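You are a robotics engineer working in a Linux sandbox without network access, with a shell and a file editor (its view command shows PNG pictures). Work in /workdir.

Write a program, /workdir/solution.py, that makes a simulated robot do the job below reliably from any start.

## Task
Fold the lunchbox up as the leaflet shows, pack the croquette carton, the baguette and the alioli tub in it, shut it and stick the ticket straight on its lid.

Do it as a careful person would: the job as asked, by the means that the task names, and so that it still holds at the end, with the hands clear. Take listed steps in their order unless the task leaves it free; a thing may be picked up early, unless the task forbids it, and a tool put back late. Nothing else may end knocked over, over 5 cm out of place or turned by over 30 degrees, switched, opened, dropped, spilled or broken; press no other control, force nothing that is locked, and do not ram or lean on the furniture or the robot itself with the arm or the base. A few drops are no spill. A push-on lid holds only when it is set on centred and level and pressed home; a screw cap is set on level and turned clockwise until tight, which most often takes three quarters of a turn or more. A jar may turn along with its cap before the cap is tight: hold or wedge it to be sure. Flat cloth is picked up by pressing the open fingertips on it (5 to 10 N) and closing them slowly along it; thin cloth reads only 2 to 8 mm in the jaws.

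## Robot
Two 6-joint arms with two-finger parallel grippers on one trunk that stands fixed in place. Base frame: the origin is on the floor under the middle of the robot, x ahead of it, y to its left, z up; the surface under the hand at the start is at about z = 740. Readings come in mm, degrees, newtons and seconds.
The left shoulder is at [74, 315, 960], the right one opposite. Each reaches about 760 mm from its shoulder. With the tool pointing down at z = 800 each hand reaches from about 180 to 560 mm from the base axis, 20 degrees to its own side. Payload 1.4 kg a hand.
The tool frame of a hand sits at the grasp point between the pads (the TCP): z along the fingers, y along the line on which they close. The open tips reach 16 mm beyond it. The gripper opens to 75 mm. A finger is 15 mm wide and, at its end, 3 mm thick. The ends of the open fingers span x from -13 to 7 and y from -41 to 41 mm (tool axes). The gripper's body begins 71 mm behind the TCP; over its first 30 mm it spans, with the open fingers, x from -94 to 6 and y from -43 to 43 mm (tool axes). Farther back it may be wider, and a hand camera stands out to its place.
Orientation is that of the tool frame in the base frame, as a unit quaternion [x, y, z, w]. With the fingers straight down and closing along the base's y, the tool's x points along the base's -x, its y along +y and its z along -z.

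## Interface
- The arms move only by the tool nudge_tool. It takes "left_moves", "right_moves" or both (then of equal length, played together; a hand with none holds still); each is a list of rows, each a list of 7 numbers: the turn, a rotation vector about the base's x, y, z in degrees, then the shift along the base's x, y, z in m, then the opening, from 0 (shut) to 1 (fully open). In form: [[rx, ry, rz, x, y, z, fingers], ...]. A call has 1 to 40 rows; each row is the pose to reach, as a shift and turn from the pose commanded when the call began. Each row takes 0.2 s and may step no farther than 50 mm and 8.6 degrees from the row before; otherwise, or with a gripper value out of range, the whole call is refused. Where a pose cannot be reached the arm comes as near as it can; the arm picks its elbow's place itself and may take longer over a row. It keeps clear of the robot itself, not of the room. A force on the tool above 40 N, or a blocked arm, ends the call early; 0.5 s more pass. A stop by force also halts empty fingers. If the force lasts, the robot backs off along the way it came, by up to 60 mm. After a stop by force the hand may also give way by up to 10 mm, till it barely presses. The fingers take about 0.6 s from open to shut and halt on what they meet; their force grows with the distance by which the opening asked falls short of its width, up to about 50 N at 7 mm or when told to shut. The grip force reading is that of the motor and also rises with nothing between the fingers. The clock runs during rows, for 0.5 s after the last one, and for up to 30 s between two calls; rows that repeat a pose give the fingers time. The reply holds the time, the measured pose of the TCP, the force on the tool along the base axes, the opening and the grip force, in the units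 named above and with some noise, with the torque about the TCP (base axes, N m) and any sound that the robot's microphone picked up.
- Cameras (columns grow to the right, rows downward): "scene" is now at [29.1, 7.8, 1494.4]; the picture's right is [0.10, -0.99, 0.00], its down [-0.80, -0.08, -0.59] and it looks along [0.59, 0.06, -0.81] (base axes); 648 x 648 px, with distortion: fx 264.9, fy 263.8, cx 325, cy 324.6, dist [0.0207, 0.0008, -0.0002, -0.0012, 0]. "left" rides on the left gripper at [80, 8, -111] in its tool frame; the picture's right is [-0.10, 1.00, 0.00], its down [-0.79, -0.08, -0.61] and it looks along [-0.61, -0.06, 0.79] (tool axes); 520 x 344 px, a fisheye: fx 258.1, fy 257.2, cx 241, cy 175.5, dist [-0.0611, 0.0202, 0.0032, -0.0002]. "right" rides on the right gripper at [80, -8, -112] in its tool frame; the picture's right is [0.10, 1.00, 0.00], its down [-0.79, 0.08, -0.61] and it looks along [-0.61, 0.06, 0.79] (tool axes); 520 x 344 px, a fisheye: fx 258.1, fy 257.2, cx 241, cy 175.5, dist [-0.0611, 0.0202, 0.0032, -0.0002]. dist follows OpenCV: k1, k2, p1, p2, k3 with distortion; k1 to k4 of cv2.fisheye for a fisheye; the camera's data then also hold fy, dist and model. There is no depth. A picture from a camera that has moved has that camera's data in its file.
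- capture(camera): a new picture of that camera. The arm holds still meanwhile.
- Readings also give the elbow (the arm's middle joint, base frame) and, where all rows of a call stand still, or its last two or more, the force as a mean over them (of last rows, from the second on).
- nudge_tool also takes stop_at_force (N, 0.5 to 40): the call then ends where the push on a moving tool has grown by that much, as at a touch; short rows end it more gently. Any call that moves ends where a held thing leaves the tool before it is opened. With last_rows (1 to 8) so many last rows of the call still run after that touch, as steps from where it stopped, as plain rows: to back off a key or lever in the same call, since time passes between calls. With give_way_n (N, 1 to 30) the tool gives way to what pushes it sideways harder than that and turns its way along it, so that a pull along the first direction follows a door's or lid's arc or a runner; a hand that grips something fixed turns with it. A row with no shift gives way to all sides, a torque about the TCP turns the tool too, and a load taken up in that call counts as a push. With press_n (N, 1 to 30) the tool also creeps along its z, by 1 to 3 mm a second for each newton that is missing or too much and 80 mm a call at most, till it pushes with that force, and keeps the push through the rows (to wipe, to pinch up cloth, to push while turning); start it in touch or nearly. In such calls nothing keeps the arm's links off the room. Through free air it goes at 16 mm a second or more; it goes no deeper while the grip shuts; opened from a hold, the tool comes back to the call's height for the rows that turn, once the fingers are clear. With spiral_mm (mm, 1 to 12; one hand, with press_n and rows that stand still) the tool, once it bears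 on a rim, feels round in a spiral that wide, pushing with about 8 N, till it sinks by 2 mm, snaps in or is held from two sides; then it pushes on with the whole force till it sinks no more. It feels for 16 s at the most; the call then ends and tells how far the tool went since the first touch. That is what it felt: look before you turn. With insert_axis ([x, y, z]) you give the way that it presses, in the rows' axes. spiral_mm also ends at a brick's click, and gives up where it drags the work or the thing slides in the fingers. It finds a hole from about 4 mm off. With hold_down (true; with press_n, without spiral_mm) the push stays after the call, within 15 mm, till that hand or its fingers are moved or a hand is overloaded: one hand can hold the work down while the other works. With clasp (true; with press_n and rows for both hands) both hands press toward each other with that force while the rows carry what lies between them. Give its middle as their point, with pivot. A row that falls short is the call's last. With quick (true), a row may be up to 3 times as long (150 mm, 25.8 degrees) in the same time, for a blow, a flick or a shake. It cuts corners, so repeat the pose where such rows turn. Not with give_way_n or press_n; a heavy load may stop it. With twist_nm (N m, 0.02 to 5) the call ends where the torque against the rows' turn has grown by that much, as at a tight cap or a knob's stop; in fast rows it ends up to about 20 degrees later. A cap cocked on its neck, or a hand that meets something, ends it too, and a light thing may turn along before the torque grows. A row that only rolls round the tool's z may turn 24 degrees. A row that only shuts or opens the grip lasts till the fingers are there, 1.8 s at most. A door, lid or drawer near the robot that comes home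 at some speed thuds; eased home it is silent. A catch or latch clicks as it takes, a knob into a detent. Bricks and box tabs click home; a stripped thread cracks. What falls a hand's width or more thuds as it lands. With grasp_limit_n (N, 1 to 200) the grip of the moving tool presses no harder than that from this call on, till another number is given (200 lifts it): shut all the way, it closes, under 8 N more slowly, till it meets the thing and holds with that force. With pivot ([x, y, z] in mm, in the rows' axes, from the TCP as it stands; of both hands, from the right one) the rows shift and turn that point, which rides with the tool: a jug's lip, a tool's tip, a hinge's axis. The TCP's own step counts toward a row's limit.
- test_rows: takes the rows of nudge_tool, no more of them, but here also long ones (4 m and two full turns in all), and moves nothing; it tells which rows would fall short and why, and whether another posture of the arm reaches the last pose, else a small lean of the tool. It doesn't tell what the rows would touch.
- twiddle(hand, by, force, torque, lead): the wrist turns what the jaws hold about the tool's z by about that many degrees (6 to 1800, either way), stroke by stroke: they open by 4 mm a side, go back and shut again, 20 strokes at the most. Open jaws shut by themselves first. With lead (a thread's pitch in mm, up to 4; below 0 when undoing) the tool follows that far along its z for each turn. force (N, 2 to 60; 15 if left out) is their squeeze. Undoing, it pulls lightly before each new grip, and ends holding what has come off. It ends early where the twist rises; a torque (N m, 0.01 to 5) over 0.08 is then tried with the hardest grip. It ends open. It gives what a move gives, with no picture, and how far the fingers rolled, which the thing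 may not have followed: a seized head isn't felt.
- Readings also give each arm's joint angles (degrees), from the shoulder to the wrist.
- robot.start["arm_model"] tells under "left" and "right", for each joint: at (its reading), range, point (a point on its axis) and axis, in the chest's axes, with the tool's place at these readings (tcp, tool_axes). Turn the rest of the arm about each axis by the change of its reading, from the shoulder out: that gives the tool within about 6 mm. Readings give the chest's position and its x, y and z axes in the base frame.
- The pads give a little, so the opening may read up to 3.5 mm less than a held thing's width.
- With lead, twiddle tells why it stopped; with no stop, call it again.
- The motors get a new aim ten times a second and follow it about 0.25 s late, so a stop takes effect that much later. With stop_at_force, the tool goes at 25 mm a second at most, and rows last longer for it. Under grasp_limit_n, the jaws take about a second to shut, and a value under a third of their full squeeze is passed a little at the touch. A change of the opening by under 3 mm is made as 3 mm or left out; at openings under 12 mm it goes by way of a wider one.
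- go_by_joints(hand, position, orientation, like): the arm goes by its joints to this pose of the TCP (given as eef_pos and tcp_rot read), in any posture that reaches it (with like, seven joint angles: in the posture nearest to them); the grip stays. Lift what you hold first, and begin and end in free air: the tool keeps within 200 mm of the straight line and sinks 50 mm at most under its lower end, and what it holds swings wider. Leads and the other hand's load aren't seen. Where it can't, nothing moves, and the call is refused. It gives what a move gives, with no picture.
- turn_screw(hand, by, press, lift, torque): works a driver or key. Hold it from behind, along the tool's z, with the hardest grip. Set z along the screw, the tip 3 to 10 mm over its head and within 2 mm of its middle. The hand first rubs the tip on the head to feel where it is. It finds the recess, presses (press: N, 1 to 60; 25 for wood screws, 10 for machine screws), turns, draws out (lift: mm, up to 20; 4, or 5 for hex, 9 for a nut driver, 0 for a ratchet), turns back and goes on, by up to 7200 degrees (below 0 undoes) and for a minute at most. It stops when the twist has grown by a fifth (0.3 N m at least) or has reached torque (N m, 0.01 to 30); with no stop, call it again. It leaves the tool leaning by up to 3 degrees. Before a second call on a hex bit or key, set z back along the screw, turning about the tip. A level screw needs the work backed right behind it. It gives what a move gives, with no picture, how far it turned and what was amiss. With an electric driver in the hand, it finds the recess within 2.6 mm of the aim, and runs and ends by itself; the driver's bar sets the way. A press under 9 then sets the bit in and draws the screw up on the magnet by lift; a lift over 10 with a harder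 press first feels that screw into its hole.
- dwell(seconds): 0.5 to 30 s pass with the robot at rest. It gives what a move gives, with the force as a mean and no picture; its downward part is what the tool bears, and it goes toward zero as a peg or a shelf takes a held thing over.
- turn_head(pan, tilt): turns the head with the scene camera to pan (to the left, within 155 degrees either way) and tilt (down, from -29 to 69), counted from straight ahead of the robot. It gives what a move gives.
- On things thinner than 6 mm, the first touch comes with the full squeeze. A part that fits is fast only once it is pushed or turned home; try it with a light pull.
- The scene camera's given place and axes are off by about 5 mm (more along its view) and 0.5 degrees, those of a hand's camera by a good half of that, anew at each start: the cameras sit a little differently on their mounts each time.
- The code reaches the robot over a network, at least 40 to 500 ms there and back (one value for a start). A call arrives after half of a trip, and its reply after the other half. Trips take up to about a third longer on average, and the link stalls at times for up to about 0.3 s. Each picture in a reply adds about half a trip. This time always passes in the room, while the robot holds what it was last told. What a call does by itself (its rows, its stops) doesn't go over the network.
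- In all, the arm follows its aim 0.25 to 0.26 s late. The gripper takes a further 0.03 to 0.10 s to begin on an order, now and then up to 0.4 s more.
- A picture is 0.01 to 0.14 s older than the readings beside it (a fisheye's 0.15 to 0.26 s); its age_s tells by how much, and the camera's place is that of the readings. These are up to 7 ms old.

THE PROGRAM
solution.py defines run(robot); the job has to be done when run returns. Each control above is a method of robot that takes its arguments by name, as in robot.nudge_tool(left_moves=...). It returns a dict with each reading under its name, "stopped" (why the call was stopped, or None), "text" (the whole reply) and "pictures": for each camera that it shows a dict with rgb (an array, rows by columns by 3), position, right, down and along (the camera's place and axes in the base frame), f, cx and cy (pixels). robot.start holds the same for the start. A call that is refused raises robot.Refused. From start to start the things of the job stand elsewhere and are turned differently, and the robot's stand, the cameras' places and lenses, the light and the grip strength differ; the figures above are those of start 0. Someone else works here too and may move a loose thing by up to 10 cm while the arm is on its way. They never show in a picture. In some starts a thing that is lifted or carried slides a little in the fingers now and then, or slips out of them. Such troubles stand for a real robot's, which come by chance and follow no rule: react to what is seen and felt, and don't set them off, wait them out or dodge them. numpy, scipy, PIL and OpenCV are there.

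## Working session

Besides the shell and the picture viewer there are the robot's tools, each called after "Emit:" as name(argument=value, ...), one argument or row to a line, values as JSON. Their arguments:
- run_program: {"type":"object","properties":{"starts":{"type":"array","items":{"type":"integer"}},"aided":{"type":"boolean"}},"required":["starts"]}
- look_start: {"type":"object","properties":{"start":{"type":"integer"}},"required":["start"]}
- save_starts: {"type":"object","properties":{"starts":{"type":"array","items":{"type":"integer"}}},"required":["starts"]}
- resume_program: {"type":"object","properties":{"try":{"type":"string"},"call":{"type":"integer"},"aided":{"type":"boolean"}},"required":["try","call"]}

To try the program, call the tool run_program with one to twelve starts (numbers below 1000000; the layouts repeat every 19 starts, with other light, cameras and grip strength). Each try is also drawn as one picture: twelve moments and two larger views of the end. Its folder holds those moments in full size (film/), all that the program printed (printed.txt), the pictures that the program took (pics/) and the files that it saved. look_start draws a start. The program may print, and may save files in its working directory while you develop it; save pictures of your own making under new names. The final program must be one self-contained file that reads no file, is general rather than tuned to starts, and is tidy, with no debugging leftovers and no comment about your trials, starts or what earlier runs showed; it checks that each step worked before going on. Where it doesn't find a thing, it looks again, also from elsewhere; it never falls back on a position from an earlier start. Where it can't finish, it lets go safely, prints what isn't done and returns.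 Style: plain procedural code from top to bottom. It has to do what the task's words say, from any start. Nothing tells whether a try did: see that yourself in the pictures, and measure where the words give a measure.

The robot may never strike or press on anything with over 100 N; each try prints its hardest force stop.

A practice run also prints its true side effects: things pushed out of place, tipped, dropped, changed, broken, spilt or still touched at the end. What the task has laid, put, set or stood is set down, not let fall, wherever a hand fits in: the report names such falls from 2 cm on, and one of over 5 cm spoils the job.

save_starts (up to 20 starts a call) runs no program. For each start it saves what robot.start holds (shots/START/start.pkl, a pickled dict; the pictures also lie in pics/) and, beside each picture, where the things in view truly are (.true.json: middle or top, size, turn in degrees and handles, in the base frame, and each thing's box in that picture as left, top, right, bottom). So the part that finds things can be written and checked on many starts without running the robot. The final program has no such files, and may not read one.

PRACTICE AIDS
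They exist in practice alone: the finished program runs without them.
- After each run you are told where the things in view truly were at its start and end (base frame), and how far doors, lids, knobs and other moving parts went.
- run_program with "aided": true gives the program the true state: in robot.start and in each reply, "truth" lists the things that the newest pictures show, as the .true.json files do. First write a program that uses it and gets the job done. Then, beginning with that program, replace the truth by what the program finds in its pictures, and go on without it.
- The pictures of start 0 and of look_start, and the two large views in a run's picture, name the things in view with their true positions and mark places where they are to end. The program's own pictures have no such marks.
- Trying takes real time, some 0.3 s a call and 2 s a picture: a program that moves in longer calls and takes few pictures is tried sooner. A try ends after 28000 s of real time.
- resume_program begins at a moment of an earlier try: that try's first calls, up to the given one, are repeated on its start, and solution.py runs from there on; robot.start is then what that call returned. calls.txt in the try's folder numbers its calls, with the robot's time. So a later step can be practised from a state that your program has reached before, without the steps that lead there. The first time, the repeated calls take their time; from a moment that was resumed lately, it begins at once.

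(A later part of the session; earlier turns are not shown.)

```bash
cd /workdir && cat steps.py
```

```text
SIDE = {"left": 1, "right": -1}
OTHER = {"left": "right", "right": "left"}


def go(hand, *ways, **options):
    if not move(**{hand: list(ways)}, **options) and not ("left the tool" in S["last"]["text"] and move(**{hand: list(ways[-1:])}, **options)):
        show("FAILED", hand)
        angles("failed", (hand, "scene"))
        raise RuntimeError("move failed")


def brace(hand, force, point, torque=0.0):
    """With its next move, the other hand is told to bear this force."""
    arm = S[hand]
    wrench = np.r_[force, np.cross(point - goal_pose(hand)[0], force) + 1000 * torque] + arm["force"]
    S["braced"] = {hand: [(arm["goal"] + push_offset(hand, arm["goal"], wrench) - SAG, arm["grip"])]}


def follow(hand, *ways, limit=5.0, stride=12.0, braced=False, **options):
    """Goes along the ways in short calls, and after each adds the push that it takes to keep the fingertip on them."""
    arm = S[hand]
    extra = arm.get("extra", np.zeros(3)) * np.any(arm["force"])
    for w in ways:
        (p0, R0), grip0, force0 = goal_pose(hand), arm["grip"], arm["force"][:3] - extra
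        turn, force1 = rotvec(w["R"] @ R0.T), np.zeros(3) if w["force"] is None else w["force"]
        n = int(np.ceil(max(1, (np.linalg.norm(w["p"] - p0) + 38 * abs(w["grip"] - grip0)) / stride)))
        for k in np.arange(1, n + 1) / n:
            part = dict(w, p=p0 + (w["p"] - p0) * k, R=rot(turn * k) @ R0, grip=grip0 + (w["grip"] - grip0) * k, force=force0 + (force1 - force0) * k + extra)
            if braced:
                brace(OTHER[hand], -part["force"], part["p"])
            go(hand, part, dict(part, rows=1), **options)
            p, _, points, axes = true_chain(hand, arm["q"])
            levers = cross(axes, p - points)
            extra = extra + 0.7 * np.linalg.solve(levers.T @ (levers / STIFFNESS[:, None]) / 1000, part["p"] - p)
            extra *= min(1, limit / max(np.linalg.norm(extra), 1e-6))
            arm["extra"] = extra
            if S.get("verbose"):
                print("      f", tb(p), (p - part["p"]) @ S["box"][1], (arm["force"][:3]) @ S["box"][1], S["last"][hand + "_finger_gap"])


def sin(a):
    return np.sin(np.radians(a))


def cos(a):
    return np.cos(np.radians(a))


def gap_of(hand, expected):
    if S.get("dry"):
        S[hand]["grip"] = expected / 75
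        return expected
    return S["last"][hand + "_finger_gap"] + 2


def eased(hand, p, R):
    """The tool's attitude leant toward the shoulder as far as it takes to reach p."""
    axis = unit(np.cross(vec(0, 0, 1), S[hand]["points"][0] - p))
    for lean in range(0, 61, 4):
        q, miss = solve(hand, p, rot(lean * axis) @ R, S[hand]["goal"])
        if miss < 1 and q[3] < 78:
            break
    return rot(lean * axis) @ R


def hover(hand, p, R=None, grip=None, speed=250):
    return way(p, eased(hand, p, goal_pose(hand)[1] if R is None else R), grip, speed=speed)


def park(hand):
    p = goal_pose(hand)[0]
    go(hand, hover(hand, vec(p[0], p[1], max(p[2], 890))), way(vec(280, SIDE[hand] * 340, 960), rot([0, -5, 0]) @ DOWN, speed=250))


def land(hand, p, R, grip, height=110):
    go(hand, hover(hand, p + [0, 0, height], R, grip), way(p + [0, 0, 12], R, speed=120))
    settle(hand)
    go(hand, way(p, speed=15))


def lift(hand, height=130, R=None):
    p = goal_pose(hand)[0]
    go(hand, way(p + [0, 0, 15], speed=50), hover(hand, vec(p[0], p[1], TABLE + height), R))


def drag(hand, x, y, yaw, u=0.0):
    """Slides the blank under two fingertips."""
    R = held(180)
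    land(hand, at(u, 0, 3), R, 1)
    go(hand, way(force=[0, 0, -10], rows=3))
    p0, R0 = tip_pose(hand)
    turn = rot([0, 0, yaw]) @ S["box"][1].T
    goal = vec(x, y, TABLE) + turn @ (p0 - S["box"][0])
    goal[2] = TABLE + 3
    shift = goal - p0
    go(hand, way(force=vec(0, 0, -10) + 5 * unit(shift)), way(goal, turn @ R, force=vec(0, 0, -10) + 5 * unit(shift), speed=50), way(force=[0, 0, -8]))
    show("dragged", hand)
    S["box"] = (vec(x, y, TABLE), rot([0, 0, yaw]))
    lift(hand)
    relocate((hand,))


def relax(hand):
    S[hand].update(goal=S[hand]["q"].copy(), force=np.zeros(6))
    send({hand: [(S[hand]["q"].copy(), S[hand]["grip"])] * 2})


def anchor(hand, u, v, swing=0, gap=40, press=18, camera=180, tilt=0):
    R = held(camera, swing, tilt)
    p = at(u, v, 3 + 4 * sin(swing) + gap / 2 * abs(sin(tilt)))
    go(hand, hover(hand, p + [0, 0, 100], R, gap / 75), way(p + [0, 0, 12], R, speed=120), way(p, speed=20), way(force=[0, 0, -press], rows=3), grasp_limit_n=200)


def check(tag, hand):
    show(tag, hand)
    angles(tag, (hand,))


def find_edge(hand, p, R, push):
    """Lands beside a flat flap and slides the fingertip along the table against its edge."""
    land(hand, p - 10 * unit(push), R, 1)
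    go(hand, way(force=[0, 0, -3], rows=2), way(p, force=push - [0, 0, 1.5], speed=20), way(force=push - [0, 0, 1.5], rows=2))
    show("edge", hand)


def pad_way(s, u, reach, height, force, gap=75, lean=6, pitch=0, finger=1, **options):
    """The outer (finger=1) or inner fingertip at a place of side s; force is (inward, upward)."""
    R = held(180, pitch, -s * lean)
    p = at(u, s * reach, height) - finger * s * gap / 2 * R[:, 1]
    return way(p, R, gap / 75, along(0, -s * force[0], force[1]), lever=finger * s * gap / 2, **options)


def step_place():
    drag("right", 325, 0, 0)


def fold_back_ear(hand):
    s = SIDE[hand]
    park(hand)
    anchor(OTHER[hand], 85, -s * 58, 0, 10, tilt=s * 8)

    def on(angle, radius, force, **options):
        S["folds"][hand + " back ear"] = angle
        lift_off = 3.0 * (angle > 80)
        return pad_way(s, 88, 99.8 + radius * cos(angle) + lift_off * sin(angle), radius * sin(angle) - 2 * lift_off * min(0, cos(angle)), force, speed=35, **options)

    w = on(0, 54.7, (0, 0))
    find_edge(hand, w["p"], w["R"], along(0, -6 * s, 0))
    go(hand, *[on(angle, 56.7, (push, 0)) for angle, push in ((8, 6), (20, 5.4), (35, 4.8), (50, 3.5), (63, 2), (75, 1))])
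    check("up", hand)
    go(hand, on(100, 42, (0.5, 0), gap=60, lean=12), on(125, 40, (0.5, -0.5), gap=40, lean=20), on(150, 40, (0.5, -2), gap=30, lean=26), on(175, 40, (0, -7), gap=25, lean=28))
    check("flat", hand)
    go(hand, on(140, 40, (0, 0), gap=30, lean=24), way(on(110, 90, (0, 0), gap=40, lean=15)["p"], speed=100))
    S["folds"][hand + " back ear"] = 92
    lift(OTHER[hand])
    relocate((hand,))


def step_back_ears():
    for hand in HANDS:
        fold_back_ear(hand)


def set_angle(fold, angle):
    return max(0.36 * angle, 0.55 * (angle - 8))


def on_ear(hand, angle, grip=None, press=0.0, moment=0.0, **options):
    """The hand on its back ear, with the back wall at that angle."""
    a, b = 33, 30
    S["folds"]["back"] = angle
    p = at(61.5 + a * cos(angle) - b * sin(angle), SIDE[hand] * 99.3, 1.5 + a * sin(angle) + b * cos(angle))
    return way(p, held(180, angle - S[hand]["lag"]), grip, vec(0, 0, -press), torque=along(0, -moment, 0), **options)


def grip_ear(hand, angle, lag):
    S[hand]["lag"] = lag
    w = on_ear(hand, angle)
    go(hand, hover(hand, w["p"] - 90 * w["R"][:, 2], w["R"], 0.6), way(w["p"] - 40 * w["R"][:, 2], w["R"]))
    settle(hand)
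    go(hand, on_ear(hand, angle, speed=60), way(grip=0, rows=5), grasp_limit_n=200)
    check("gripped", hand)


def turn_wall(hand, top, rest, press=3.0):
    start = S["folds"].get("back", 0)
    return [on_ear(hand, a, None, press, WALL_SPRING * (a - max(rest, set_angle("back", a))), speed=70) for a in np.linspace(start, top, 2 + int(abs(top - start) / 8))[1:]]


def leave_ear(hand):
    p, R = goal_pose(hand)
    go(hand, way(grip=0.4, rows=3), way(p + along(-20, 0, 45)), hover(hand, at(-35, SIDE[hand] * 150, 170), held(180, 25)))


WALL_SPRING = 0.006


def step_back_wall():
    go("left", hover("left", at(-35, 150, 170), held(180, 25)))
    grip_ear("right", 0, 4)
    go("right", *turn_wall("right", 58, 0))
    check("top", "right")
    grip_ear("left", 58, 36)
    S["box"] = (vec(395, 0, TABLE), np.eye(3))
    move(**{hand: [on_ear(hand, 58, None, 2, 0.1, speed=70)] for hand in HANDS})
    check("carried", "left")
    leave_ear("right")
    go("left", *turn_wall("left", 90, 0))
    check("top", "left")
    go("left", *turn_wall("left", 38, 38, 2))
    leave_ear("left")
    relocate(("left",))


def pinch(hand, hinge, outward, length, camera, top, swing, first):
    """One fingertip stands by the hinge, the other squeezes the flap's edge, and the hand tips over the standing one."""
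    rest = S["folds"].get("front", 0)
    inset, out = 7 + length * (1 - cos(rest)), along(*outward, 0)
    sign = np.sign(out @ held(camera)[:, 1])
    foot = at(*hinge, 3) - inset * out

    def standing(tilt, gap, grip=None, press=20, **options):
        turn = swing * max(0, tilt - 10) / (top - 10)
        R = held(camera, turn, sign * tilt)
        return way(foot + sign * gap / 2 * R[:, 1] + [0, 0, 4 * sin(turn)], R, grip, vec(0, 0, -press), lever=-sign * gap / 2, **options)

    start = -1.5 if rest < 5 else 0.5
    w = standing(start, 75)
    land(hand, w["p"], w["R"], 1, 110 if first else 45)
    go(hand, standing(start, 75, rows=4))
    go(hand, standing(start, 70, 0, rows=6), grasp_limit_n=12 if rest < 5 else 8)
    gap = gap_of(hand, 70)
    show("shut", hand)
    p, R = tip_pose(hand)
    foot[:2] += 0.7 * (p - sign * gap / 2 * R[:, 1] - foot)[:2]
    tilts = [t for t in (-0.5, 0.5, 1.5, 3, 5, 7.5, *np.arange(11, top, 4.5), top) if t > start + (rest >= 5) * 4]
    for low, high, squeeze in ((-5, 13, 12 if rest < 5 else 8), (13, 25, 8), (25, 90, 6)):
        ways = [standing(t, gap - inset * (1 - cos(t)) - inset * np.tan(np.radians(rest + 8)) * sin(t)) for t in tilts if low < t <= high]
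        if ways:
            go(hand, *ways, grasp_limit_n=squeeze)
    check("top", hand)


def let_go(hand, R):
    relax(hand)
    p = tip_pose(hand)[0]
    move(**{hand: [way(p + [0, 0, 3], grip=1, rows=3)]}, grasp_limit_n=200)
    go(hand, way(p + [-3, 0, 30], R, 1, speed=80))


def step_front_lift():
    park("right")
    for count, (top, swing) in enumerate(((24, 0), (38, 10), (38, 24))):
        pinch("left", (-61.5, 84), (-1, 0), 63, 90, top, swing, count == 0)
        if count < 2:
            let_go("left", held(90, 5, 15))
            relocate(("left",))
    S["folds"]["front"] = 60


def step_front_crease():
    radius = 42.0

    def on_wall(angle, lean, gap=None, press=0.0, moment=0.0, inward=0.0, swing=30, **options):
        R = held(270, swing, lean)
        S["folds"]["front"] = angle
        p = at(-61.5 - radius * cos(angle), -46, 1.5 + radius * sin(angle))
        if gap is not None and gap < 70:
            p = p - (gap / 2 - 1.5) * R[:, 1] * np.sign(R[:, 1] @ along(-1, 0, 0))
        return way(p, R, None if gap is None else gap / 75, along(inward, 0, -press), torque=along(0, moment, 0), lever=np.sign(R[:, 1] @ along(-1, 0, 0)) * (gap or 0) / 2, **options)

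    w = on_wall(60, -26, 75)
    go("right", way(w["p"] + [0, 0, 90], w["R"], 1), way(w["p"] + [0, 0, 35]))
    settle("right")
    go("right", way(w["p"], speed=60))
    check("down", "right")
    go("right", way(grip=0, rows=6), grasp_limit_n=200)
    check("gripped", "right")
    relax("left")
    p, R = tip_pose("left")
    move(left=[way(p + [0, 0, 3], grip=1, rows=3)], grasp_limit_n=200)
    go("left", way(p + [-3, 20, 30], held(90, 30, 33), 1, speed=80), way(p + [0, 80, 90], held(100, 25, 15)))
    go("left", hover("left", at(-10, 190, 150), held(180, 10)))
    S["box"] = (vec(368, 0, TABLE), np.eye(3))
    go("right", on_wall(75, -15, None, 2, 0.2, -1, speed=50))
    check("carried", "right")
    hold_base("left")
    ways = []
    for angle in (90, 105, 120, 132):
        torque = WALL_SPRING * (angle - set_angle("front", angle))
        press = torque / 0.09 + max(0, angle - 100) / 5
        ways.append(on_wall(angle, angle - 90, None, press, torque + press * radius / 1000 * cos(angle), speed=60))
    go("right", *ways)
    check("stroke", "right")
    p, R = tip_pose("right")
    lean = np.degrees(np.arcsin(abs(R[2, 1])))
    radius = (p[2] - TABLE - 1.5) / cos(lean)
    S["box"][0][0] += 0.5 * (p[0] + 61.5 - radius * sin(lean) - S["box"][0][0])
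    print("lean", lean, "radius", radius, "box", S["box"][0])
    angle = 90 + lean
    go("right", on_wall(angle, lean, 3, 11, 0, 3, rows=2), on_wall(angle + 4, lean - 4, 12, 11, 0, 3, rows=3))
    check("open", "right")
    for angle, lean, gap, inward in ((140, 16, 24, 3), (155, 5, 32, 3), (178, -4, 38, 0)):
        go("right", on_wall(angle, lean, gap, 13, 0, inward, 25, speed=40))
        check("down", "right")
    go("right", on_wall(150, 0, 40, 6, 0, 1, 25, speed=60), on_wall(120, 0, 44, 1, 0, 1, 25, speed=60), on_wall(85, 0, 44, 0, 0, 0, 25, speed=60))
    go("right", way(goal_pose("right")[0] + [-10, -10, 70], speed=100))
    S["folds"]["front"] = 79
    relocate(("right",))


def fold_front_ear(hand):
    s = SIDE[hand]
    R = held(180 - 80 * s, 10)

    def on(angle, radius, gap, push=1.5, behind=20, **options):
        S["folds"][hand + " front ear"] = max(0, angle)
        p = at(-61.5 + radius * sin(angle) - 8 * cos(angle) - gap / 2, s * (99.8 + radius * cos(angle) + behind), 45)
        return way(p, R, gap / 75, push * along(cos(angle), -s * sin(angle), 0), **{"speed": 45, **options})

    w = on(-25, 30, 0, 0)
    go(hand, hover(hand, w["p"] + [0, 0, 70], R, 0), way(w["p"] + [0, 0, 25], R))
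    settle(hand)
    go(hand, way(w["p"], speed=60), on(10, 30, 0), on(35, 30, 22), on(60, 30, 40), on(90, 30, 48, behind=17), on(120, 30, 48, behind=12), on(140, 38, 44, behind=6))
    check("swept", hand)
    S["folds"][hand + " front ear"] = 175
    p = at(-60, s * 72, 45)
    go(hand, way(p + along(6, 0, 0), grip=0.35, rows=2), way(p, grip=0, rows=5), grasp_limit_n=25)
    check("clamped", hand)
    S["folds"][hand + " front ear"] = 92
    go(hand, way(p + along(8, 0, 0), grip=0.5, rows=3), way(p + along(10, s * 10, 35), speed=80), way(p + along(10, s * 60, 70), held(180 - 50 * s, 10)), grasp_limit_n=200)


def side_point(outer, curl, length):
    """Where a point of the inner wall is, as (distance from the box's middle, height)."""
    return (103.2 + 63.1 * cos(outer) + 6.8 * cos(outer + curl / 2) + length * cos(outer + curl),
            1.5 + 63.1 * sin(outer) + 6.8 * sin(outer + curl / 2) + length * sin(outer + curl))


def on_side(hand, outer, curl, length, force, u=0, **options):
    S["folds"].update({hand + " outer": outer, hand + " top": curl / 2, hand + " inner": curl / 2})
    reach, height = side_point(outer, curl, length)
    return pad_way(SIDE[hand], u, reach + 1.5 * sin(outer + curl), height - 1.5 * cos(outer + curl), force, **{"speed": 45, **options})


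def raise_side(hand):
    s = SIDE[hand]
    w = on_side(hand, 0, 0, 59.2, (0, 0), pitch=8)
    find_edge(hand, w["p"], w["R"], along(0, -6 * s, 0))
    go(hand, *[on_side(hand, outer, curl, 61.2, (push, 0), pitch=8) for outer, curl, push in ((3, 3, 6), (9, 9, 5.4), (18, 18, 4.5), (28, 28, 3.5), (38, 36, 2.5), (50, 40, 2))])
    check("up", hand)
    go(hand, on_side(hand, 64, 42, 45, (2, 0), pitch=8), on_side(hand, 76, 42, 42, (2, 0), pitch=8))
    check("up", hand)
    w = on_side(hand, 38, 14, 61, (0, 0), pitch=8, speed=100)
    go(hand, on_side(hand, 55, 25, 50, (0, 0), pitch=8, speed=100), w, way(w["p"] + along(0, s * 10, 50)))
    S["folds"].update({hand + " outer": 38, hand + " top": 7, hand + " inner": 7})


def roll_side(hand):
    outer, curl = S["folds"][hand + " outer"], S["folds"][hand + " top"] + S["folds"][hand + " inner"]
    s, common = SIDE[hand], dict(pitch=42, finger=-1, u=14)
    w = on_side(hand, outer, curl, 26, (0, 0), gap=0, lean=18, **common)
    p = w["p"] + along(0, s * 42, 0)
    go(hand, hover(hand, p + [0, 0, 70], w["R"], 0), way(p, w["R"], speed=100))
    settle(hand)
    S["verbose"] = False
    follow(hand, on_side(hand, 55, curl + 6, 28, (1, 0), gap=0, lean=18, **common), on_side(hand, 72, 28, 30, (1.5, 0), gap=0, lean=14, **common), on_side(hand, 88, 40, 32, (2, -1), gap=20, lean=8, **common))
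    check3("up", hand)
    follow(hand, on_side(hand, 90, 65, 33, (1, -2), gap=45, lean=3, **common), on_side(hand, 90, 90, 34, (0, -3), gap=60, lean=0, **common))
    check3("level", hand)
    follow(hand, on_side(hand, 90, 115, 35, (0, -4), gap=54, lean=0, **common), on_side(hand, 90, 140, 36, (0, -4), gap=38, lean=0, **common))
    check3("down", hand)


def latch_side(hand):
    s, common = SIDE[hand], dict(pitch=42, finger=-1, u=14)
    follow(hand, on_side(hand, 90, 150, 44, (0, -3), gap=36, lean=0, **common), on_side(hand, 90, 158, 52, (0, -3), gap=32, lean=0, **common))
    check3("near", hand)
    for attempt in range(4):
        w = on_side(hand, 90, 180, 50, (0, -1), gap=10, lean=0, rows=5, **common)
        go(hand, dict(w, grip=0), way(force=[0, 0, -1], rows=4), grasp_limit_n=200)
        check3("squeezed %.0f" % S["last"][hand + "_grasp_force"], hand)
        gap = gap_of(hand, 10)
        if gap < 13:
            break
        go(hand, way(grip=(gap + 2) / 75, force=[0, 0, -3], rows=4))
        check("eased", hand)
    S["clicks"] = 0
    move(**{hand: [way(grip=0, force=[0, 0, -6], rows=4)]}, grasp_limit_n=8)
    for press in (15, 21):
        move(**{hand: [way(grip=0, force=[0, 0, -press], torque=along(0, -0.04 * press, 0), rows=4)]})
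        check3("pressed %.0f" % S["last"][hand + "_grasp_force"], hand)
    relax(hand)
    move(**{hand: [way(grip=0.4, rows=3)]}, grasp_limit_n=200)
    go(hand, way(w["p"] + along(-25, 0, 75), grip=0.4))
    relocate((hand,))
    if S["clicks"] < 2 or True:
        R, p = held(180, 22), at(-12, s * 99.8, 68)
        go(hand, way(p + [0, 0, 20], R, 0), way(p + [0, 0, 5]))
        settle(hand)
        go(hand, way(p, speed=15), way(force=[0, 0, -12], rows=2), way(force=[0, 0, -28], rows=4))
        check3("tip press", hand)
        go(hand, way(rows=3), way(p + along(-15, 0, 40), held(180, 25)))
        relocate((hand,))


def check3(tag, hand):
    show(tag, hand)
    angles(tag, (hand, OTHER[hand]))


def hold_base(hand):
    anchor(hand, 20, SIDE[hand] * 55, 10, 10, 14, tilt=-SIDE[hand] * 8)


def swap_anchor(hand):
    lift(OTHER[hand])
    go(OTHER[hand], hover(OTHER[hand], at(-30, SIDE[OTHER[hand]] * 190, 150), held(180, 10)))
    hold_base(hand)


def step_front_ears():
    fold_front_ear("right")
    relocate(("right",))
    swap_anchor("right")
    fold_front_ear("left")
    relocate(("left",))


def step_raise_sides():
    raise_side("left")
    relocate(("left",))
    swap_anchor("left")
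    raise_side("right")
    relocate(("right",))
    lift("left")
    go("right", hover("right", at(-30, -200, 170), held(180, 30)))


def step_hold_walls():
    go("left", hover("left", at(-45, 160, 170), held(180, 30)))
    grip_ear("right", S["folds"]["back"], 36)
    go("right", *turn_wall("right", 89, 0, 6))
    check("held", "right")
    rest = S["folds"]["front"]

    def on_front(angle, grip=None, press=0.0, **options):
        S["folds"]["front"] = angle
        p = at(-61.5, 99.3, 1.5) + S["box"][1] @ rot([0, angle - 90, 0]) @ vec(73.5, 0, 9.5)
        return way(p, held(180, 125 - angle), grip, along(0.3 * press, 0, -press), **options)

    w = on_front(rest)
    go("left", hover("left", w["p"] + along(-25, 0, 85), w["R"], 0.4), way(w["p"] + along(-15, 0, 45), w["R"]))
    settle("left")
    go("left", on_front(rest, speed=60), way(grip=0, rows=6), grasp_limit_n=5)
    check3("light", "left")
    for angle, press in ((rest + 3, 2), (rest + 7, 3), (90, 4)):
        go("left", on_front(angle, None, press, speed=20))
        check3("drag", "left")
    go("left", on_front(90, 0, 4, rows=3), grasp_limit_n=200)
    check3("tight", "left")
    leave_ear("right")
    check3("alone", "left")


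def step_right_roll():
    roll_side("right")


def step_right_latch():
    latch_side("right")


def step_left_roll():
    p = at(-5, -99.8, 30)
    go("right", hover("right", p + along(-10, 0, 70), held(180, 30), 0.5), way(p, speed=60), way(grip=0, rows=4), way(force=[0, 0, -6], rows=2), grasp_limit_n=30)
    relax("left")
    p = tip_pose("left")[0]
    move(left=[way(grip=0.4, rows=3)])
    go("left", way(p + along(-15, 0, 40), speed=80), way(p + along(-25, 0, 100)), hover("left", at(-30, 200, 170), held(180, 30)))
    check3("left off", "left")
    relocate(("left",))
    roll_side("left")
    latch_side("left")
    relax("right")
    p = tip_pose("right")[0]
    move(right=[way(grip=0.5, rows=3)])
    go("right", way(p + along(-10, 0, 80)))
    move(**{hand: [hover(hand, at(-60, SIDE[hand] * 200, 200), held(180, 20))] for hand in HANDS})
    check3("done", "left")


STEPS = [step_place, step_back_ears, step_back_wall, step_front_lift, step_front_crease, step_front_ears, step_raise_sides, step_hold_walls, step_right_roll, step_right_latch, step_left_roll]
```

```bash
cd /workdir && cat pack.py lid.py ticket.py dbg.py cal5.py build.py
```

```text
FOODS = {"baguette": dict(size=(129, 41, 31), grip=3.5, tip=9, place=(32, -16), lean=15),
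         "croquette carton": dict(size=(110, 52, 32), grip=7, tip=21, place=(-17, -28), lean=-3),
         "alioli tub": dict(size=(56, 56, 43), grip=7, tip=30, place=(-12, 57), lean=0)}


def bearing(hand, p):
    d = S[hand]["points"][0] - p
    return np.degrees(np.arctan2(d[1], d[0])) % 360


def facing(hand, p, turn, swing=0.0, tilt=0.0):
    """The tool at p with its camera turned by so much from the direction of its shoulder."""
    return rot([0, 0, bearing(hand, p) + turn - 180]) @ rot([tilt, 0, 0]) @ rot([0, -swing, 0]) @ DOWN


def turn_of(hand, p, R):
    camera = np.cross(R[:, 1], [0, 0, -1])
    return (np.degrees(np.arctan2(camera[1], camera[0])) - bearing(hand, p) + 180) % 360 - 180


def reachable(hand, p, R):
    q, miss = solve(hand, p, R, vec(180 - bearing(hand, p), 30, 90, 20, 90, 0))
    return miss < 1 and q[2] > 28 and abs(q[3]) < 82 and abs(q[5]) < 110


def travel(hand, p, R, grip=None, speed=220):
    """Ways to a pose that turn the wrist the way round that its range allows."""
    p0, R0 = goal_pose(hand)
    turn0, turn1 = turn_of(hand, p0, R0), turn_of(hand, p, R)
    lean0, lean1 = facing(hand, p0, turn0).T @ R0, facing(hand, p, turn1).T @ R
    ways = []
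    for k in np.linspace(0, 1, 5)[1:]:
        between = p0 + (p - p0) * k
        ways.append(hover(hand, between, facing(hand, between, turn0 + (turn1 - turn0) * k) @ rot(k * rotvec(lean1 @ lean0.T)) @ lean0, grip, speed))
    return ways


def grasps(name, x, y, yaw):
    p = vec(x, y, TABLE + FOODS[name]["tip"])
    turns = [0] if name == "alioli tub" else [(yaw + k - bearing("left", p) + 180) % 360 - 180 for k in (0, 180)]
    for swing in range(12, 49, 6):
        for turn in sorted(turns, key=abs):
            R = facing("left", p, turn, swing)
            tip = p + [0, 0, 4 * sin(swing)] + 9 * sin(swing) * unit(R[:, 2] * [1, 1, 0])
            if reachable("left", tip, R) and reachable("left", tip - 45 * R[:, 2] + [0, 0, 25], R):
                yield tip, R, swing


def shut_gently(hand, limit):
    for _ in range(6):
        before = S["last"][hand + "_finger_gap"]
        go(hand, way(grip=0, rows=4), grasp_limit_n=limit)
        if before - S["last"][hand + "_finger_gap"] < 1:
            break
    return gap_of(hand, 45)


def pick(name, tip, R):
    food = FOODS[name]
    go("left", *travel("left", vec(*(tip - 60 * R[:, 2])[:2], TABLE + 130), R, 1), way(tip - 45 * R[:, 2] + [0, 0, 25], R))
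    settle("left")
    go("left", way(tip - 20 * R[:, 2], speed=60))
    settle("left")
    go("left", way(tip, speed=30))
    settle("left")
    shut_gently("left", food["grip"])
    check("gripped %.1f" % S["last"]["left_grasp_force"], "left")
    S["in hand"] = tip_pose("left")
    go("left", way(tip + [0, 0, 25], speed=40), hover("left", vec(*(tip - 40 * R[:, 2])[:2], TABLE + 120), speed=100))
    check("lifted", "left")


def set_down(name, centre, R, swing):
    food = FOODS[name]
    tip = centre + [0, 0, food["tip"] + 4 * sin(swing)] + 9 * sin(swing) * unit(R[:, 2] - R[:, 1] * 0 - vec(0, 0, R[2, 2])) * [0, 1, 0]
    go("left", *travel("left", vec(*tip[:2], TABLE + 120), R, speed=150), way(tip + [0, 0, 68], speed=80))
    settle("left")
    check("above", "left")
    follow("left", way(tip + [0, 0, 1], R, 0, speed=30), limit=2, stride=18)
    check("down", "left")
    gap = gap_of("left", food["size"][1])
    move(left=[way(grip=(gap + 4) / 75, rows=3)])
    go("left", way(tip - 25 * R[:, 2], speed=30), way(tip - 75 * R[:, 2], speed=80), way(vec(*(tip - 75 * R[:, 2])[:2], TABLE + 130)))
    check("left", "left")


def drag_nearer(name, x, y, yaw):
    p = vec(x, y, TABLE + FOODS[name]["size"][2] + 3)
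    turn = (yaw + 90 - bearing("left", p) + 90) % 180 - 90
    R = next(R for R in (facing("left", p, turn, swing) for swing in range(24, 61, 6)) if reachable("left", p + [0, 0, 40], R))
    go("left", *travel("left", p + [0, 0, 80], R, 0.65), way(p + [0, 0, 15], R))
    settle("left")
    go("left", way(p, speed=20), way(force=[0, 0, -3], rows=3))
    check("on top", "left")
    pull = vec(cos(bearing("left", p)), sin(bearing("left", p)), 0)
    go("left", way(force=1.5 * pull - [0, 0, 3]), way(p + 110 * pull, force=1.5 * pull - [0, 0, 3], speed=50))
    check("dragged", "left")
    go("left", way(rows=2), way(p + 110 * pull + [0, 0, 90]))


def pack(name):
    food = FOODS[name]
    for attempt in range(4):
        go("left", *travel("left", vec(230, 470, 960), held(200, 10)))
        x, y, yaw = spot(name)
        options = list(grasps(name, x, y, yaw))
        if not options:
            drag_nearer(name, x, y, yaw)
            continue
        tip, R, swing = options[0]
        pick(name, tip, R)
        if gap_of("left", 45) < 25:
            continue
        if swing > 30:
            set_down(name, at(-10, 225, 0), held(90, swing), swing)
            continue
        go("left", *travel("left", at(-15, 215, 120), held(90, swing), speed=150))
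        set_down(name, at(*food["place"], 3), held(90, swing, food["lean"]), swing)
        go("left", way(at(-20, 200, 150)))
        return


def step_pack():
    park("right")
    for name in FOODS:
        pack(name)
        relocate(("left",))
        foods()


STEPS += [step_pack]


def lid_pose(hand):
    return held(180 - 90 * SIDE[hand], {"left": 74, "right": 56}[hand])


def on_lid(hand, v, forward=0.0, gap=None, **options):
    """The hand beside the upright lid, its front fingertip so far ahead of the lid's middle plane."""
    height = {"left": 110, "right": 132}[hand]
    lean = S["folds"]["back"] + S["folds"].get("lid", 0) - 90
    u = 62 - (height - 64.5) * sin(lean) - forward + (gap or 0) / 2
    return way(at(u, SIDE[hand] * v, height), lid_pose(hand), None if gap is None else gap / 75, **options)


def clamp_lid(hand):
    w = on_lid(hand, 175, 20, 40)
    go(hand, *travel(hand, w["p"] + [0, 0, 40], held(180 - 90 * SIDE[hand], 35), 0.55), w)
    settle(hand)
    go(hand, on_lid(hand, 79, 20, 40, speed=70))
    settle(hand)
    go(hand, way(grip=0, rows=5), grasp_limit_n=200)
    check("clamped", hand)


def fold_wing(hand, top):
    s = SIDE[hand]

    def on(angle, radius, gap, push):
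        S["folds"][hand + " wing"] = max(angle, 0)
        force = -push * along(cos(angle), s * sin(angle), 0)
        return on_lid(hand, 91.7 + radius * cos(angle) + 2 * sin(angle), radius * sin(angle) - 2 * cos(angle), gap, force=force, speed=45, lever=gap / 2 * np.sign(lid_pose(hand)[:, 1] @ along(-1, 0, 0)))

    w = on_lid(hand, 175, -22, 0)
    if np.linalg.norm(goal_pose(hand)[0] - w["p"]) > 60:
        go(hand, *travel(hand, w["p"] + [0, 0, 40], held(180 - 90 * s, 35), 0))
    go(hand, w, on_lid(hand, 122, -22, 0, speed=80))
    settle(hand)
    follow(hand, on(0, 30, 0, 0.5), on(25, 31, 0, 2), on(50, 32, 18, 2.5), on(75, 33, 44, 2.5), braced=True, limit=2.5)
    check3("half", hand)
    follow(hand, on(100, 34, 46, 2.5), on(125, 35, 38, 2.5), braced=True, limit=2.5)
    check3("swept", hand)
    follow(hand, on(top, 36, 36 * sin(top) + 3.5, 1.2), braced=True, limit=2.5)
    check3("over", hand)
    brace(OTHER[hand], np.zeros(3), w["p"])


def leave_lid(hand):
    relax(hand)
    v = SIDE[hand] * ((tip_pose(hand)[0] - S["box"][0]) @ along(0, 1, 0))
    move(**{hand: [on_lid(hand, v, 18, 30, rows=2), on_lid(hand, v, 64, 75, rows=4)]})
    if S["folds"].get(hand + " wing", 0) > 20:
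        S["folds"][hand + " wing"] = 92
    check("opened", hand)
    go(hand, on_lid(hand, 110, 64, 75, speed=60), on_lid(hand, 175, 50, 75, speed=100))


def step_right_wing():
    clamp_lid("left")
    fold_wing("right", 154)
    leave_lid("right")
    relocate(("right",))


def held_lid(hand, v):
    """Where the crease under the tuck flap is, and how the lid leans, by the jaws that hold the lid."""
    p, R = tip_pose(hand)
    p, normal = (p - S["box"][0]) @ S["box"][1], R[:, 1] @ S["box"][1]
    return vec(p[0] + 1.5 - (normal[1] * (v - p[1]) + normal[2] * (184.5 - p[2])) / normal[0], 184.5), np.degrees(np.arctan(normal[2] / normal[0]))


def on_tuck(knee, angle, radius, gap=0.0, lean=None, push=0.0, moment=0.0, press=0.0, **options):
    """The right hand's upper fingertip on the outside of the tuck flap."""
    S["folds"]["tuck"] = angle
    lean = angle if lean is None else lean
    R = held(270, 42, -lean)
    p = at(knee[0] - radius * sin(angle) - gap / 2 * cos(lean), 10, knee[1] + radius * cos(angle) - gap / 2 * sin(lean))
    return way(p, R, gap / 75, along(-push * cos(angle), 0, -push * sin(angle) - press), torque=along(0, -moment, 0),
               lever=gap / 2 * np.sign(R[:, 1] @ along(0, 0, 1)), **{"speed": 60, **options})


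def step_crease_tuck():
    knee, lid = held_lid("left", 10)
    knee[0] -= 1.5
    w = on_tuck(knee, 0, 17)
    go("right", way(at(45, -190, 215), held(270, 45), 0.6), way(w["p"] + along(0, -100, 20), w["R"]), way(w["p"], speed=80))
    settle("right")
    go("right", way(grip=0, rows=5), grasp_limit_n=200)
    check3("gripped", "right")
    brace("left", np.zeros(3), w["p"], along(0, 0.15, 0))
    go("right", *[on_tuck(knee, angle, 17, moment=0.27) for angle in (15, 40, 62, 80)])
    check3("rolled", "right")
    brace("left", np.zeros(3), w["p"])
    go("right", on_tuck(knee, 45, 20, 0, 50), on_tuck(knee, 40, 30, 30, 60), on_tuck(knee, 45, 41, 30, 70))
    check3("slid", "right")
    for angle, push in ((70, 3.5), (95, 6), (115, 6), (135, 6), (150, 6)):
        follow("right", on_tuck(knee, angle, 41, 30, 76, push), limit=2.5, braced=True)
        check3("push %d" % angle, "right")
    brace("left", np.zeros(3), w["p"])
    go("right", on_tuck(knee, 125, 41, 30, 76, 2), on_tuck(knee, 95, 41, 36, 76))
    check3("rest", "right")
    go("right", on_tuck(knee, 85, 24, 40, 77), on_tuck(knee, 79, 22, 0, 79, rows=4), on_tuck(knee, 79, 22, 0, 79, press=9, rows=2))
    check3("handle", "right")


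def step_left_wing():
    leave_lid("left")
    fold_wing("left", 154)
    leave_lid("left")
    relax("right")
    p, R = tip_pose("right")
    move(right=[way(p + [0, 0, -8], held(270, 42, -72), grip=0.55, rows=4)])
    S["folds"]["tuck"] = 108
    go("right", way(p + along(-55, -30, -8), held(270, 42, -66), speed=80))
    relocate(("left",))


def on_corner(lid, tuck, radius=42.0, gap=None, lean=None, **options):
    """The right hand astride the crease of the tuck flap: one fingertip on the flap, the other on the lid."""
    S["folds"].update(lid=lid, tuck=tuck)
    knee = vec(62 - 120 * sin(lid), 64.5 + 120 * cos(lid))
    normals = [vec(cos(angle), sin(angle)) for angle in (lid, lid + tuck)]
    tip = knee + radius * vec(-sin(lid + tuck), cos(lid + tuck)) + 1.5 * normals[1]
    lean = max(0, lid + tuck / 2 - 90) if lean is None else lean
    if gap is None:
        gap = (1.5 + (knee - tip) @ normals[0]) / cos(lid - lean)
    force = -max(0, lid - 45) / 10 * normals[0] - max(0, tuck - 88) / 12 * normals[1]
    p = at(tip[0] + gap / 2 * cos(lean), -5, tip[1] + gap / 2 * sin(lean))
    return way(p, held(270, 18, -lean), gap / 75, along(force[0], 0, force[1]), **{"speed": 50, **options})


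def on_top(lid, press, gap=66.0, lean=20.0):
    """The right hand's back fingertip on the outside of the lid."""
    S["folds"].update(lid=lid, tuck=90)
    R = held(270, 15, -lean)
    p = at(62 - 95 * sin(lid), -5, 64.5 + 95 * cos(lid)) + 2 * along(cos(lid), 0, sin(lid)) - gap / 2 * along(cos(lean), 0, sin(lean))
    return way(p, R, gap / 75, vec(0, 0, -press), speed=45, lever=gap / 2 * np.sign(R[:, 1] @ along(1, 0, 0)))


def on_knee(lid, press, clear=0.0, **options):
    """The flat back of the right hand's lower finger on the crease between lid and tuck flap."""
    S["folds"]["lid"] = lid
    p = at(80 - 121 * sin(lid), 0, 63.5 + 120 * cos(lid) + clear + np.interp(lid, (73, 90), (0, 5)))
    return way(p, held(270, 42, -52), 0, along(-2.2 * max(0, 1 - lid / 25) * (press > 0), 0, -press), **{"speed": 50, **options})


def step_lower_lid():
    lid = S["folds"]["back"] + S["folds"].get("lid", 0) - 90
    w = on_knee(lid, 0, 25)
    go("right", way(goal_pose("right")[0] + along(-5, 0, 55), w["R"], 0), w, on_knee(lid, 0, 8))
    settle("right")
    go("right", on_knee(lid, 0, speed=20), dict(on_knee(lid, 5), rows=2))
    for lid, press in ((12, 5), (25, 4.5), (40, 4), (60, 3), (81, 3.5)):
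        follow("right", on_knee(lid, press), limit=2, stride=20)
        check("lid %d" % lid, "right")
    go("right", on_knee(60, 0.5), on_knee(45, 0, 20))
    relocate(("right", "left"))


def step_shut():
    lid = S["folds"]["back"] + S["folds"].get("lid", 0) - 90
    w = on_corner(lid, 80, gap=70, lean=lid - 32)
    go("right", way(w["p"] + along(-15, 0, 50), w["R"], 0.93), way(w["p"] + along(-8, 0, 25)))
    settle("right")
    go("right", w)
    check3("astride", "right")
    for lid, tuck, radius in ((lid + 2, 100, 42), (max(lid + 3, 54), 112, 42), (59, 113, 42), (64, 112, 38), (70, 106, 31)):
        follow("right", on_corner(lid, tuck, radius), limit=2)
        check3("lid %d" % lid, "right")
    for lid, press in ((73, 3), (81, 3), (89, 3)):
        follow("right", on_top(lid, press), limit=3)
        check3("lid %d" % lid, "right")
    for press in (8, 15):
        go("right", on_top(90, press), dict(on_top(90, press), rows=3))
        check3("pressed", "right")
    go("right", way(rows=3), way(goal_pose("right")[0] + [0, 0, 25], speed=40), way(at(0, -60, 230), held(250, 35)))
    S["robot"].dwell(seconds=3)
    check3("shut", "right")


STEPS += [step_right_wing, step_crease_tuck, step_left_wing, step_lower_lid, step_shut]


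def ticket_state(tag, cams):
    angles(tag, cams)
    t = S["T"].get("ticket")
    if t:
        print("   ticket", tb(A(t["centre"], float)), "yaw", t["yaw"] + 90 - rotvec(S["box"][1])[2], "tilt", t["tilt"], t["size"], t["foot_top_z"])


def step_take_ticket():
    angles("t", ("scene",))
    t = S["T"]["ticket"]
    turn = rot([0, 0, t["yaw"] + 90])
    R = turn @ S["box"][1].T @ held(270, 0, -62)
    p = A(t["centre"], float) - turn @ vec(26, 0, 0)
    go("left", way(vec(330, 300, 960), held(130, 30), speed=250), way(vec(400, 120, 930), held(100, 50), 1))
    go("right", way(p - 70 * R[:, 2] + [0, 0, 90], turn @ S["box"][1].T @ held(230, 0, -25), 0.55, speed=200), way(p - 55 * R[:, 2] + [0, 0, 25], R), way(p - 35 * R[:, 2], speed=80))
    settle("right")
    check("before", "right")
    go("right", way(p, speed=40))
    settle("right")
    check("at", "right")
    go("right", way(grip=0, rows=5), grasp_limit_n=200)
    check("gripped", "right")
    for back, up in ((0, 10), (0, 20), (-5, 35), (-5, 50), (0, 80)):
        go("right", way(p + turn @ vec(-back, 0, up), speed=30))
        show("lift", "right")
        ticket_state("lift", ("right",))
    ticket_state("held", ("left",))


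def step_stick_ticket():
    R = held(270, 0, -60)
    go("right", way(at(-22, -20, 160), R, speed=120))
    settle("right")
    for height, u in ((130, -20), (112, -20), (100, -20), (90, -22), (80, -24), (73, -25)):
        go("right", way(at(u, -20, height), speed=30))
        settle("right")
        show("lower", "right")
        ticket_state("lower", ("right", "left"))


STEPS += [step_take_ticket, step_stick_ticket]


def step_press_ticket():
    R = held(90, 30)

    def dab(u, press=6):
        p = at(u, -20, 66.5)
        go("left", way(p + [0, 0, 22], R, 18 / 75, speed=80), way(p + [0, 0, 5], speed=50))
        go("left", way(p, speed=20), way(force=[0, 0, -press], rows=3), way(force=[0, 0, -press], rows=3))
        show("dab", "left")
        ticket_state("dab", ("left", "right"))

    go("left", way(at(22, 10, 130), R, 0.3))
    dab(22, 5)
    go("right", way(goal_pose("right")[0] + [2, 0, 6], grip=0.2, rows=3))
    ticket_state("open", ("left", "right"))
    for k in (8, 20, 45):
        go("right", way(at(-24 - k, -20, 79), speed=25))
        show("back", "right")
        ticket_state("back", ("left", "right"))
    go("right", way(at(-70, -130, 150), held(250, 20, -40)))
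    for u in (2, -18, -24):
        go("left", way(rows=2), way(goal_pose("left")[0] + [0, 0, 20], speed=40))
        ticket_state("up", ("right",))
        dab(u)
    go("left", way(rows=2), way(goal_pose("left")[0] + [0, 0, 20], speed=40), way(at(0, 30, 130)))
    S["robot"].dwell(seconds=3)
    ticket_state("end", ("left", "right"))


STEPS += [step_press_ticket]


import pickle, base64
np.set_printoptions(precision=1, suppress=True, linewidth=200)
A=np.array
SHORT={'right front ear':'right front ear','left front ear':'left front ear','right back ear':'right back ear','left back ear':'left back ear','front wall':'front','back wall':'back','right outer wall':'right outer','left outer wall':'left outer','right wall top':'right top','left wall top':'left top','right inner wall':'right inner','left inner wall':'left inner','lid':'lid','tuck flap':'tuck','right lid wing':'right wing','left lid wing':'left wing'}
PIV={'lunchbox front wall':(-61.5,0),'lunchbox back wall':(61.5,0),'lunchbox left outer wall':(0,103.2),'lunchbox right outer wall':(0,-103.2)}
def tb(p): return (p-S['box'][0])@S['box'][1]
def show(tag,*hands):
    for h in hands or HANDS:
        p,R=tip_pose(h); g,Rg=goal_pose(h)
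        print(tag,'t=%.0f'%S['last']['time'],h[0],'tip',tb(p),'err',(p-g)@S['box'][1],'rot %.1f'%np.linalg.norm(rotvec(R@Rg.T)),'F',(A(S['last'][h+'_contact_force'])@S['box'][1]).round(),'M',(100*A(S['last'][h+'_moment'])@S['box'][1]).round(),'gap',S['last'][h+'_finger_gap'])
def truth_box(T):
    if 'lunchbox' not in T: return None
    b=T['lunchbox']; c=A(b['centre'][:2]); yaw=b['yaw']+90
    yaw=(yaw+90)%180-90
    P=[(0,0)]+[PIV[n] for n in PIV if n in T]; Q=[c]+[T[n]['pivot'][:2] for n in PIV if n in T]
    P=A(P,float);Q=A(Q,float)
    f=lambda x:np.r_[(P@rot([0,0,x[2]])[:2,:2].T+x[:2]-Q).ravel(),(x[2]-yaw)*1.0]
    return least_squares(f,np.r_[c,yaw]).x
def angles(tag,cams=('scene',)):
    a={};T={}
    for c in cams:
        picture(c); T.update({t['name']:t for t in S['truth'] or []})
    for t in T.values():
        if 'now' in t: a[SHORT[t['name'][9:]]]=round(t['now'])
    x=truth_box(T); S['T']=T
    print('  ##',tag,'#%d'%S['calls'],x if x is not None else '','tilt %d'%T['lunchbox']['tilt'] if x is not None and T['lunchbox']['tilt'] else '',' '.join(f"{''.join(w[0] for w in k.split()).upper() if ' ' in k else k}={v}" for k,v in sorted(a.items()) if v!=0))
    return a
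def relocate(cams=('scene',)):
    a=angles('at',cams); x=truth_box(S['T'])
    if x is not None: S['box']=(vec(x[0],x[1],740),rot([0,0,x[2]]))
    S['folds'].update(a)
    if x is not None and S['T']['lunchbox']['tilt']>6: raise RuntimeError('tipped')
class Counting:
    def __init__(s,r): s.r=r; s.start=r.start; s.Refused=r.Refused
    def __getattr__(s,n):
        f=getattr(s.r,n)
        def g(**k):
            S['calls']+=1
            return f(**k)
        return g
def run(robot):
    S['calls']=0
    if STATE:
        S.update(pickle.loads(base64.b64decode(STATE))); S.update(robot=Counting(robot),last=robot.start)
    else:
        setup(Counting(robot)); S['folds']={}
        for h in HANDS: S[h]['cal']=A(CAL5[h]); S[h]['cal'][17]+=1
    for i in range(FIRST,min(LAST+1,len(STEPS))):
        print('=====',i,STEPS[i].__name__,'call',S['calls'])
        relocate()
        STEPS[i]()
        pickle.dump({k:v for k,v in S.items() if k not in('robot','last','log','truth','T')},open('ckpt_%d.pkl'%(i+1),'wb'))
    relocate()
def spot(name):
    angles('spot',('scene',))
    if name not in S['T']: angles('spot',('left',))
    t=S['T'][name]; return t['centre'][0],t['centre'][1],t['yaw']
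def foods():
    yaw=rotvec(S['box'][1])[2]
    print('   foods',*[f"| {n[:4]} {tb(A(S['T'][n]['centre'],float))} yaw {(S['T'][n]['yaw']-yaw)%180-90:.0f} tilt {S['T'][n]['tilt']}" for n in FOODS if n in S['T']])
CAL5={'left': [-0.15, 1.06, -0.16, -0.38, 0.13, 3.33, -0.26, -0.28, 0.04, 0.02, -0.83, -2.88, 0.82, -0.44, 0.02, -0.23, -0.99, 6.71], 'right': [0.22, -0.67, 0.65, 3.33, 1.01, -0.71, -0.15, 0.13, 0.1, -0.94, -1.53, -3.58, -1.44, -0.01, 0.02, 15.82, 4.6, -0.01]}
import sys,glob,base64,pickle
# build.py FIRST LAST [RUN]
first,last=int(sys.argv[1]),int(sys.argv[2]); state=''
if first:
    f=glob.glob('runs/%03d_*/ckpt_%d.pkl'%(int(sys.argv[3]),first))[0]; b=open(f,'rb').read(); state=base64.b64encode(b).decode()
    print('resume',f.split('/')[1],'call',pickle.loads(b)['calls'])
s=''.join(open(f).read() for f in ('core.py','model.py','steps.py','pack.py','lid.py','ticket.py','cal5.py','dbg.py'))
open('solution.py','w').write(s+f'\nFIRST,LAST,STATE={first},{last},"{state}"\n')
```

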